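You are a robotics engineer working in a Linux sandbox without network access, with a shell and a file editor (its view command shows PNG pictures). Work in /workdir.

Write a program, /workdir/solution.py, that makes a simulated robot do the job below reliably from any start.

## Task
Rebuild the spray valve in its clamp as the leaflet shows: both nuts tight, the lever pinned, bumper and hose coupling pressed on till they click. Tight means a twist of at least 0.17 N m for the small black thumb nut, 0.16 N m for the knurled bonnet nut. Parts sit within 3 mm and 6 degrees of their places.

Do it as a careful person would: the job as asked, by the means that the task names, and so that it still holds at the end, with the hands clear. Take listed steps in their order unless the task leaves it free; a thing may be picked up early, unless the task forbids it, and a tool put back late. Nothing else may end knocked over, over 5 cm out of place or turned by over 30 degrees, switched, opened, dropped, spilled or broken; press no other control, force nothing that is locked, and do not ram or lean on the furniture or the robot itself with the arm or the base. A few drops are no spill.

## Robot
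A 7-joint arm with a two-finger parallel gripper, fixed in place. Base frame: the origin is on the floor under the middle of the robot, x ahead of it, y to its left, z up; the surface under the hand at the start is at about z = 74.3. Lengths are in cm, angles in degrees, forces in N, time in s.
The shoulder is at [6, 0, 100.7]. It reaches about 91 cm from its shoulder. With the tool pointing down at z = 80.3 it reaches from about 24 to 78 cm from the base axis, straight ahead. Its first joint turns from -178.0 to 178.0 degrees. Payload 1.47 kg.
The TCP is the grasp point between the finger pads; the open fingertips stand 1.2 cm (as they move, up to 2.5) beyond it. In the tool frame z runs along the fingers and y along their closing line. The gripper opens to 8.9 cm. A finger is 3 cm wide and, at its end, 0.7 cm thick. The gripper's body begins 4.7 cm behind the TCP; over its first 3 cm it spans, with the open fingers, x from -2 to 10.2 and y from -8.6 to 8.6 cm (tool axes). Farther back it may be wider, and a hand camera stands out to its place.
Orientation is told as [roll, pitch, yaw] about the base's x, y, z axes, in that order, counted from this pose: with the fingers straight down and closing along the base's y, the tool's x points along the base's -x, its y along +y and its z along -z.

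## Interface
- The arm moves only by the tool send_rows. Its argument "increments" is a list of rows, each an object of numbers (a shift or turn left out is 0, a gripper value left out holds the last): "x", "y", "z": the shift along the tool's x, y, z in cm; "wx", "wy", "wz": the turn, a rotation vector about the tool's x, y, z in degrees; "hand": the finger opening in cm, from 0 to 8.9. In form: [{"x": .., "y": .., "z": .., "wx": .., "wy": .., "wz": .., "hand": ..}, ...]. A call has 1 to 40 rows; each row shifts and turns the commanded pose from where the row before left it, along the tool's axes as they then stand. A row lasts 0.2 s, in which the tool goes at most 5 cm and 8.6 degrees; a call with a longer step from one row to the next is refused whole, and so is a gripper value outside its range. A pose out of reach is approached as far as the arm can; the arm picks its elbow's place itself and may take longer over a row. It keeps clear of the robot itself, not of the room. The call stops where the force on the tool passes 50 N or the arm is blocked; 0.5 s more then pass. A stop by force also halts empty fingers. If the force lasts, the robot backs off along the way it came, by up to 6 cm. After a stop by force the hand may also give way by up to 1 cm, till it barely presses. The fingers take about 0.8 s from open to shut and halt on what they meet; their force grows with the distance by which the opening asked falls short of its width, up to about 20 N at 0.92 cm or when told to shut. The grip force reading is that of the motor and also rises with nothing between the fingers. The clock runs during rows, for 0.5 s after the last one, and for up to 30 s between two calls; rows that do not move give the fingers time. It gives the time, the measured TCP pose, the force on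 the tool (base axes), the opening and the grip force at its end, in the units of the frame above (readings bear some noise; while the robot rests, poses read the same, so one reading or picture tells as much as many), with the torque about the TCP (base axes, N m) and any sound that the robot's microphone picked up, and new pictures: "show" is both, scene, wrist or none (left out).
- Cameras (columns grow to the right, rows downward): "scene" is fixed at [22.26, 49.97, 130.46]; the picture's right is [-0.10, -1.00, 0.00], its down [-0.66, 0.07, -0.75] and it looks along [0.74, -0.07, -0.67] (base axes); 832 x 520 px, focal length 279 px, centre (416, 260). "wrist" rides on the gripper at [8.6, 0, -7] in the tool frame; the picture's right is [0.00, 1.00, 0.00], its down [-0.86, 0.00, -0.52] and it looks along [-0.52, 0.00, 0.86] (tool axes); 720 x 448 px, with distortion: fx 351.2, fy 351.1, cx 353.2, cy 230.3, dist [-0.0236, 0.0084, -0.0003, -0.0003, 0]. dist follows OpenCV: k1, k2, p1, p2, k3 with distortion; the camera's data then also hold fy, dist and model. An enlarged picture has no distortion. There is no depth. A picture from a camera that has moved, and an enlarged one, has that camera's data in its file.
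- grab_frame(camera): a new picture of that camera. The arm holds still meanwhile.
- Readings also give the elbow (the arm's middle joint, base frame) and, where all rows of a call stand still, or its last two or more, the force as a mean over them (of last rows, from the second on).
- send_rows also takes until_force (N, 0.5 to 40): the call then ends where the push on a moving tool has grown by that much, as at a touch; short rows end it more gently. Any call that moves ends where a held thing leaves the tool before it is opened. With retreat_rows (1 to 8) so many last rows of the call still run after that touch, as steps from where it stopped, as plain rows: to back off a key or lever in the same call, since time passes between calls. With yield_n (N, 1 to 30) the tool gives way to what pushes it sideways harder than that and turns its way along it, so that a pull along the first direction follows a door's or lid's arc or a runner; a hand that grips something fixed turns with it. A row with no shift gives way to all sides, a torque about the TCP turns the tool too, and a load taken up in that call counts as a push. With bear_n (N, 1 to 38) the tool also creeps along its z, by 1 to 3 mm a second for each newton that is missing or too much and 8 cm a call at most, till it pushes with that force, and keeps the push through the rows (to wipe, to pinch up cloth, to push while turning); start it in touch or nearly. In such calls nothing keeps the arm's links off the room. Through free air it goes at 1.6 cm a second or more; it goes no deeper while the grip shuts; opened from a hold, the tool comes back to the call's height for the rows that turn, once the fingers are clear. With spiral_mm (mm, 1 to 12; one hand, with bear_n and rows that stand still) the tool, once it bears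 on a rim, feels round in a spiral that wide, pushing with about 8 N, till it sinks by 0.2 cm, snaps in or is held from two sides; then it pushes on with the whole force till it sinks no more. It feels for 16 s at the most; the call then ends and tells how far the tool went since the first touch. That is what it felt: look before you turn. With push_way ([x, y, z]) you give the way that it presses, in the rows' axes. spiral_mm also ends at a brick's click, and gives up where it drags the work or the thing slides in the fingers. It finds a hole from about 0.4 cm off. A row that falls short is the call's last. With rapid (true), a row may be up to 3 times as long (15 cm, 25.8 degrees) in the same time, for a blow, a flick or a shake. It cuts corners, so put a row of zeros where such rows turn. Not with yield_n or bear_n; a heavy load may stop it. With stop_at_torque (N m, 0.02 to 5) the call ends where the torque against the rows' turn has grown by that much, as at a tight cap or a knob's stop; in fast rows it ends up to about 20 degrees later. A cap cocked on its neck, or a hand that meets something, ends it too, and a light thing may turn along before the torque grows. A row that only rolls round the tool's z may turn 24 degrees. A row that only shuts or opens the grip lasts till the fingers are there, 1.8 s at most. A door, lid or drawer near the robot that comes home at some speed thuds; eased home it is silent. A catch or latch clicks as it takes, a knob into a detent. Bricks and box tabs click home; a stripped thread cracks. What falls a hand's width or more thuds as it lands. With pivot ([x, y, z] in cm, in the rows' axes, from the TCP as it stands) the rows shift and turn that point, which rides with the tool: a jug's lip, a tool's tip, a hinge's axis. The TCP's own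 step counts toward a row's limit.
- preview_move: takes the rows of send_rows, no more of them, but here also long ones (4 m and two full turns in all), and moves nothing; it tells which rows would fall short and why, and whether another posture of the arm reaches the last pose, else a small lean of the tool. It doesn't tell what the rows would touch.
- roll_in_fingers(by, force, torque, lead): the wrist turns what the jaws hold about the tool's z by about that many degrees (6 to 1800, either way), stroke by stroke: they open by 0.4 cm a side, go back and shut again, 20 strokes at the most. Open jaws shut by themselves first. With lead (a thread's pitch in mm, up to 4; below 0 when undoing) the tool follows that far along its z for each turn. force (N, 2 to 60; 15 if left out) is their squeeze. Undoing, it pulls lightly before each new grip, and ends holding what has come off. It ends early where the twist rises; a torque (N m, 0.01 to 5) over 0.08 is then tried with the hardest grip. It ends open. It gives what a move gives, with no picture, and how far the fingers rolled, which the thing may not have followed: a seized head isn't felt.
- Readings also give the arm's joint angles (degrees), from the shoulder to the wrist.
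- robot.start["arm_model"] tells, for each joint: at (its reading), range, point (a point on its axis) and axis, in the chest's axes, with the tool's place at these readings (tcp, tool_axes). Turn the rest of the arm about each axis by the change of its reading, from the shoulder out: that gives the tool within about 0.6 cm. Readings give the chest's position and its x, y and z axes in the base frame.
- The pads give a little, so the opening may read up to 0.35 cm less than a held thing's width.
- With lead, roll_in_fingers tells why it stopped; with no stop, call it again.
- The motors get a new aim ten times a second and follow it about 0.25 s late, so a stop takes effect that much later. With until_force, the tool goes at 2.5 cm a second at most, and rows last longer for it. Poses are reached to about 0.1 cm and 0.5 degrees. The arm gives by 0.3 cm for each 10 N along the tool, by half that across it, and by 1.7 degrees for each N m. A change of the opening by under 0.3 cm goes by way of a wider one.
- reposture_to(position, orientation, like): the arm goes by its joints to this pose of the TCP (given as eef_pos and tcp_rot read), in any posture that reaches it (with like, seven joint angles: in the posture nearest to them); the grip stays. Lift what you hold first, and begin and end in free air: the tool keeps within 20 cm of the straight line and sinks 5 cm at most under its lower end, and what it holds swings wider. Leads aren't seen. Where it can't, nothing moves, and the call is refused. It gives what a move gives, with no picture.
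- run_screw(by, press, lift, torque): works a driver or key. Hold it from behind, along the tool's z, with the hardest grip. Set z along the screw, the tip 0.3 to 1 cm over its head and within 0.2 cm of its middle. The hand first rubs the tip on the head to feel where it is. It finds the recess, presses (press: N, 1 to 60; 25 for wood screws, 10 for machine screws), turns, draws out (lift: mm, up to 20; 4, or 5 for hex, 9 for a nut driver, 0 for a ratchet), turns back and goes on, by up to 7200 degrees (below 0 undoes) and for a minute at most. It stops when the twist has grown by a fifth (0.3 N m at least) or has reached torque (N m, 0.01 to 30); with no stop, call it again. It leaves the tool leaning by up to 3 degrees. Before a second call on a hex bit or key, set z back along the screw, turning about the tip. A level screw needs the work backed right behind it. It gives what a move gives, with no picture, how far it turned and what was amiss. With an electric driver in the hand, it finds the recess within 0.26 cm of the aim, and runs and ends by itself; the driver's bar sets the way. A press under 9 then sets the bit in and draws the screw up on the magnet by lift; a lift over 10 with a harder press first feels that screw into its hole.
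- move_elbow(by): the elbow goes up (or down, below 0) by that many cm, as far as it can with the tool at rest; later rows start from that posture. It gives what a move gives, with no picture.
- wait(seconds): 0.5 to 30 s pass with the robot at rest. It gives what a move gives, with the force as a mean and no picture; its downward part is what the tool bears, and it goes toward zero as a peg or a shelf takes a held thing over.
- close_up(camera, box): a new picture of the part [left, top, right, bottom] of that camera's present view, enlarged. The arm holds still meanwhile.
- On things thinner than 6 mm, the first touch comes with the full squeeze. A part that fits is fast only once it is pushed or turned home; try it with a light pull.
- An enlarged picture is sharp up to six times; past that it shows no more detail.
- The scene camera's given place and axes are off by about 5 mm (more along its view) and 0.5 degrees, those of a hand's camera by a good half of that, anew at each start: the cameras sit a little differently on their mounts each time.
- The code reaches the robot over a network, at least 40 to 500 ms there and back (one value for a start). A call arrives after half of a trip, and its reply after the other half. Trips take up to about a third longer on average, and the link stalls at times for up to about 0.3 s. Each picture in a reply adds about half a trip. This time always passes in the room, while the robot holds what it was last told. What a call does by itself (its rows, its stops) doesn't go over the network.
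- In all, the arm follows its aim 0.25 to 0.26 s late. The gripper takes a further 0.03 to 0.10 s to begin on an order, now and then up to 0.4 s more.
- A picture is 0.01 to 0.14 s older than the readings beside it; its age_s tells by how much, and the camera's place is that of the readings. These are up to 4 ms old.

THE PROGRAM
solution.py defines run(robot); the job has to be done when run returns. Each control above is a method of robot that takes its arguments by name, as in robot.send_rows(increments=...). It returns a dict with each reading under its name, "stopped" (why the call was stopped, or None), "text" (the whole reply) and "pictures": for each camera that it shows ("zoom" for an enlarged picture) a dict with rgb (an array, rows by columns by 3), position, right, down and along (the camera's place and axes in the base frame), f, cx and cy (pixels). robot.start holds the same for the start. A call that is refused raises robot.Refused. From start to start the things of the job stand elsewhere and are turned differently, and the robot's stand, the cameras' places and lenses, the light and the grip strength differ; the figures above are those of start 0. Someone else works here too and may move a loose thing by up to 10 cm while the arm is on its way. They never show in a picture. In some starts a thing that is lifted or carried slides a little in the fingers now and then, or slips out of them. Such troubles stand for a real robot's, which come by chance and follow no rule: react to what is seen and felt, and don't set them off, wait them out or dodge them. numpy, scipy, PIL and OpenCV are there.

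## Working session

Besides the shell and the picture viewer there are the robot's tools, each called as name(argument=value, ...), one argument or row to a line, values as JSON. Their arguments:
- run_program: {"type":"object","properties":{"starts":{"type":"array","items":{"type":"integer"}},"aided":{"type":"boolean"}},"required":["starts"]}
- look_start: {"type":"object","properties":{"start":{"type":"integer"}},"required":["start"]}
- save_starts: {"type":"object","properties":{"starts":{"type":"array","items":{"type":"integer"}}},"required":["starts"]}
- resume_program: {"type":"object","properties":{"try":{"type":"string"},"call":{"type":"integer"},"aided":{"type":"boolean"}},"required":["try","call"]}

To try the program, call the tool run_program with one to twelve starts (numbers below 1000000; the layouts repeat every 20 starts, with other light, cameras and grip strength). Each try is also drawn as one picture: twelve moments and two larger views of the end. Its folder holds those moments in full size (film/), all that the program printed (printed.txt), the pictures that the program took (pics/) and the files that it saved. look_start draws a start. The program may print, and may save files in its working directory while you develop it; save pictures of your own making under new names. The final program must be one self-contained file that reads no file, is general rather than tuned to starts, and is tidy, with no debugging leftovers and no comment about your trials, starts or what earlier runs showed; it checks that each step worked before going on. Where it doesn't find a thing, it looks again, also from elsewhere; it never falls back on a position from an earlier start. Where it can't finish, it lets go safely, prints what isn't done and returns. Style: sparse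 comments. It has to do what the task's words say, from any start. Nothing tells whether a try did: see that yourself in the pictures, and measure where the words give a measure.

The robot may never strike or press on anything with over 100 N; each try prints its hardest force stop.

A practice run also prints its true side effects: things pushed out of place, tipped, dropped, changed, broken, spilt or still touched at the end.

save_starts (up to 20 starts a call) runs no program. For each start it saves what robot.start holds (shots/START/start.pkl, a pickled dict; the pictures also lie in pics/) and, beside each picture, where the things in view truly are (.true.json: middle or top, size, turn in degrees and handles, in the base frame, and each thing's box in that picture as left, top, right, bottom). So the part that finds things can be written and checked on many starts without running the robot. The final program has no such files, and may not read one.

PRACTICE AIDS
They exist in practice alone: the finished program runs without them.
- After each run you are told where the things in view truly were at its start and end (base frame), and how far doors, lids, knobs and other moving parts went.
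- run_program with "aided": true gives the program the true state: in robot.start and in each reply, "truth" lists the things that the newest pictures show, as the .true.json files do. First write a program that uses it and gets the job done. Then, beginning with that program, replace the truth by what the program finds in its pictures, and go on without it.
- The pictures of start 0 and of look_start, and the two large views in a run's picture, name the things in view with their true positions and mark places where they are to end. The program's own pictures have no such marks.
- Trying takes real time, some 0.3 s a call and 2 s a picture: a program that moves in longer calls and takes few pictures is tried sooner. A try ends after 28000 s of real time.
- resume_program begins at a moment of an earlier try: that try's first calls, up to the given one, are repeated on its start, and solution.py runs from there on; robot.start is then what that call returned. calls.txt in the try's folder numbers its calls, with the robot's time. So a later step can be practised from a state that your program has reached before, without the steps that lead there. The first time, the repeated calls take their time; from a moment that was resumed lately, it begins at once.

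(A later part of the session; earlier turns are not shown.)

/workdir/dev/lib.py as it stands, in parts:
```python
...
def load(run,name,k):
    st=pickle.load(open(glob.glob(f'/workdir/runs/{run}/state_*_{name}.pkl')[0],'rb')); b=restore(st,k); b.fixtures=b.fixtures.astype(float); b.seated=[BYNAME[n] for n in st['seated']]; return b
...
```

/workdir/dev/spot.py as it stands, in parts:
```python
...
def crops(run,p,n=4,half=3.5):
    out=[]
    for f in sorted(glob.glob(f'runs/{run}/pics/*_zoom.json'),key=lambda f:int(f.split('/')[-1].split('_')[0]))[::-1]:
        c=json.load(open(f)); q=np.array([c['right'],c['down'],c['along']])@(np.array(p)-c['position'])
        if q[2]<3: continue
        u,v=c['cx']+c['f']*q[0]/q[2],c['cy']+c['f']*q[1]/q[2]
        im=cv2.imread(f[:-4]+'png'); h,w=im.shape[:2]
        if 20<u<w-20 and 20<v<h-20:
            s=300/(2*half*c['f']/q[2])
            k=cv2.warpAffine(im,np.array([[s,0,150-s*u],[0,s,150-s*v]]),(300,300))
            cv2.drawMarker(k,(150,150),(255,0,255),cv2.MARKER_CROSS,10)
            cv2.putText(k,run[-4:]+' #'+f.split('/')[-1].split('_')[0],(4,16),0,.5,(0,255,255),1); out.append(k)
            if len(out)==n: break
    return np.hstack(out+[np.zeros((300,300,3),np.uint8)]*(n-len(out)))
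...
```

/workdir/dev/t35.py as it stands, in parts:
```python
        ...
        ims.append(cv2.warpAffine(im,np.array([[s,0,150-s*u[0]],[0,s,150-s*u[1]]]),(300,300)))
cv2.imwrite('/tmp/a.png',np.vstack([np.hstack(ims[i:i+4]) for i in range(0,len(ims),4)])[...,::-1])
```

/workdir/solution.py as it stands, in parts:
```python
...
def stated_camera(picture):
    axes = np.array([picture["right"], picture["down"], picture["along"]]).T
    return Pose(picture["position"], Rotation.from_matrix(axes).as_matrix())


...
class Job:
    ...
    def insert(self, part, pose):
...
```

```bash
cd /workdir; python3 - <<'EOF'
import json,glob,os,numpy as np,cv2,sys
sys.path.insert(0,'dev'); from spot import crops
D=np.array([.7071,-.7071]); S=np.array([0,-1.])
H={63300:((42,38.5),D),63301:((34.9,52.6),D),63302:((56.9,-12.5),S),63303:((66.9,-2.5),S),63304:((56.1,38.5),D),63305:((34.9,45.5),D),63307:((52.6,42),D),63308:((52.6,49.1),D),63311:((42,38.5),D),63312:((52.6,49.1),D),63316:((56.9,-12.5),S),63318:((61.9,2.5),S),
74106:((56.9,-12.5),S),74109:((59.7,34.9),D),74110:((56.9,-17.5),S),74113:((61.9,-22.5),S),74114:((56.1,38.5),D),74115:((52.6,42),D),74117:((52.6,42),D),74119:((56.9,-22.5),S),74123:((66.9,-2.5),S),74128:((52.6,49.1),D),74131:((42,38.5),D),74132:((52.6,49.1),D)}
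G=[];SP=[];C=[]
def lab(im,k): im=cv2.resize(im,(120,120),interpolation=cv2.INTER_AREA); cv2.rectangle(im,(0,0),(60,14),(0,0,0),-1); cv2.putText(im,str(k),(2,11),0,.4,(0,255,255),1); return im
for k,(h,d) in H.items():
    run=os.path.basename(glob.glob(f'runs/05[67]_start{k}')[0]); h=np.array(h)
    ps=sorted(glob.glob(f'runs/{run}/pics/*_zoom.json'), key=lambda p:int(os.path.basename(p).split('_')[0]))
    cs=np.split(crops(run,(*h,81.5),60,3.2),60,1)
    red=[((c[40:260,40:260,2]>1.8*c[40:260,40:260,1].astype(float)+20)).sum() for c in cs]; G.append(lab(cs[int(np.argmax(red))].copy(),k))
    if k>70000:
        c=[p for p in ps if np.hypot(*(np.array(json.load(open(p))['position'][:2])-h-10*d))<0.7 and json.load(open(p))['f']>1900]
        im=cv2.imread(c[-1][:-5]+'.png'); a,w=im.shape[:2]; SP.append(lab(im[a//2-130:a//2+130,w//2-130:w//2+130],k))
        C.append(lab(crops(run,(*(h+19.8*d),78.65),1),k))
cv2.imwrite('/tmp/a.png',np.vstack([np.hstack(x) for x in (G[:12],G[12:],SP,C)]))
EOF
cmp solution.py dev/final_v3.py && echo same; grep -n -E "open\(|pickle|truth|imwrite|import os|sleep" solution.py; grep -n -i -E "#.*(trial|earlier|run |start [0-9]|debug|todo)" solution.py; grep -n "print(" solution.py; wc -l solution.py; cat runs/05[67]_*/printed.txt | sort | uniq -c; grep -l "slipped" runs/05[67]_*/printed.txt | wc -l;  grep -l "no longer" runs/05[67]_*/printed.txt | wc -l
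```

```text
same
2014:                print(f"Trouble: {trouble}.")
2039:        print("The valve is rebuilt.")
2041:        print(f"Stopped: {reason}. Not done: {', '.join(part.name for part in job.left())}.")
2045:        print(f"The hand may not be clear: {trouble}.")
2045 solution.py
     24 The valve is rebuilt.
      2 Trouble: the coupling slipped out.
      1 Trouble: the gasket is no longer where it was.
      2 Trouble: the gasket slipped out.
      1 Trouble: the lever could not be taken in a useful grip.
      1 Trouble: the lever is no longer where it was.
      2 Trouble: the sleeve slipped out.
      1 Trouble: the spray face slipped out.
      1 Trouble: the spring is no longer where it was.
      1 Trouble: the spring slipped out.
      1 Trouble: the thumb nut is no longer where it was.
      1 Trouble: the thumb nut slipped out.
5
3
```

View /tmp/a.png

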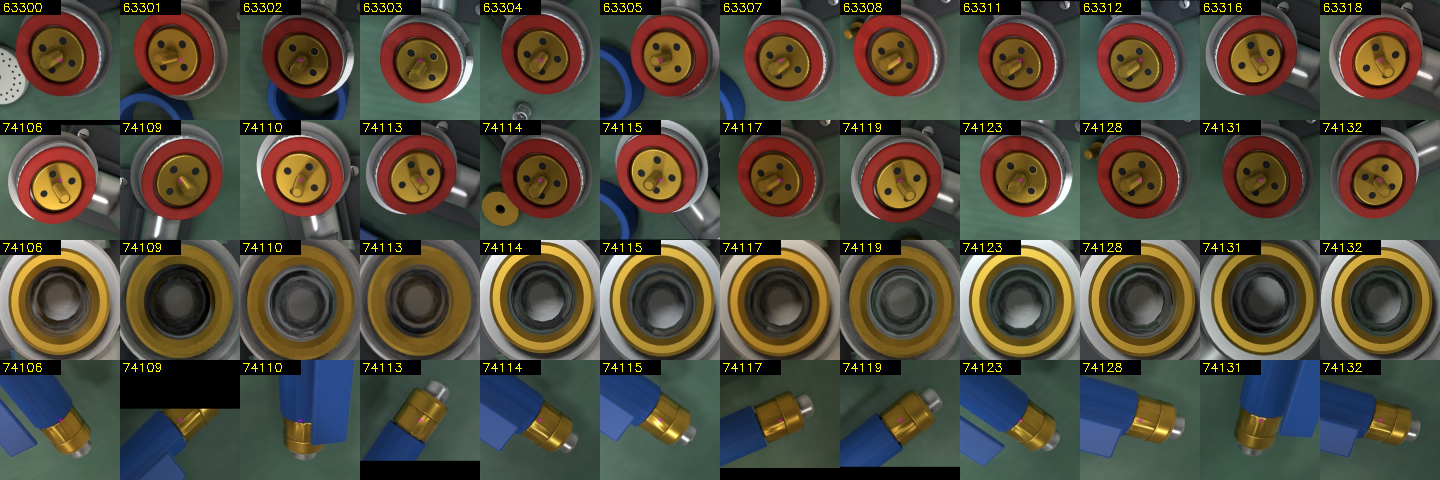

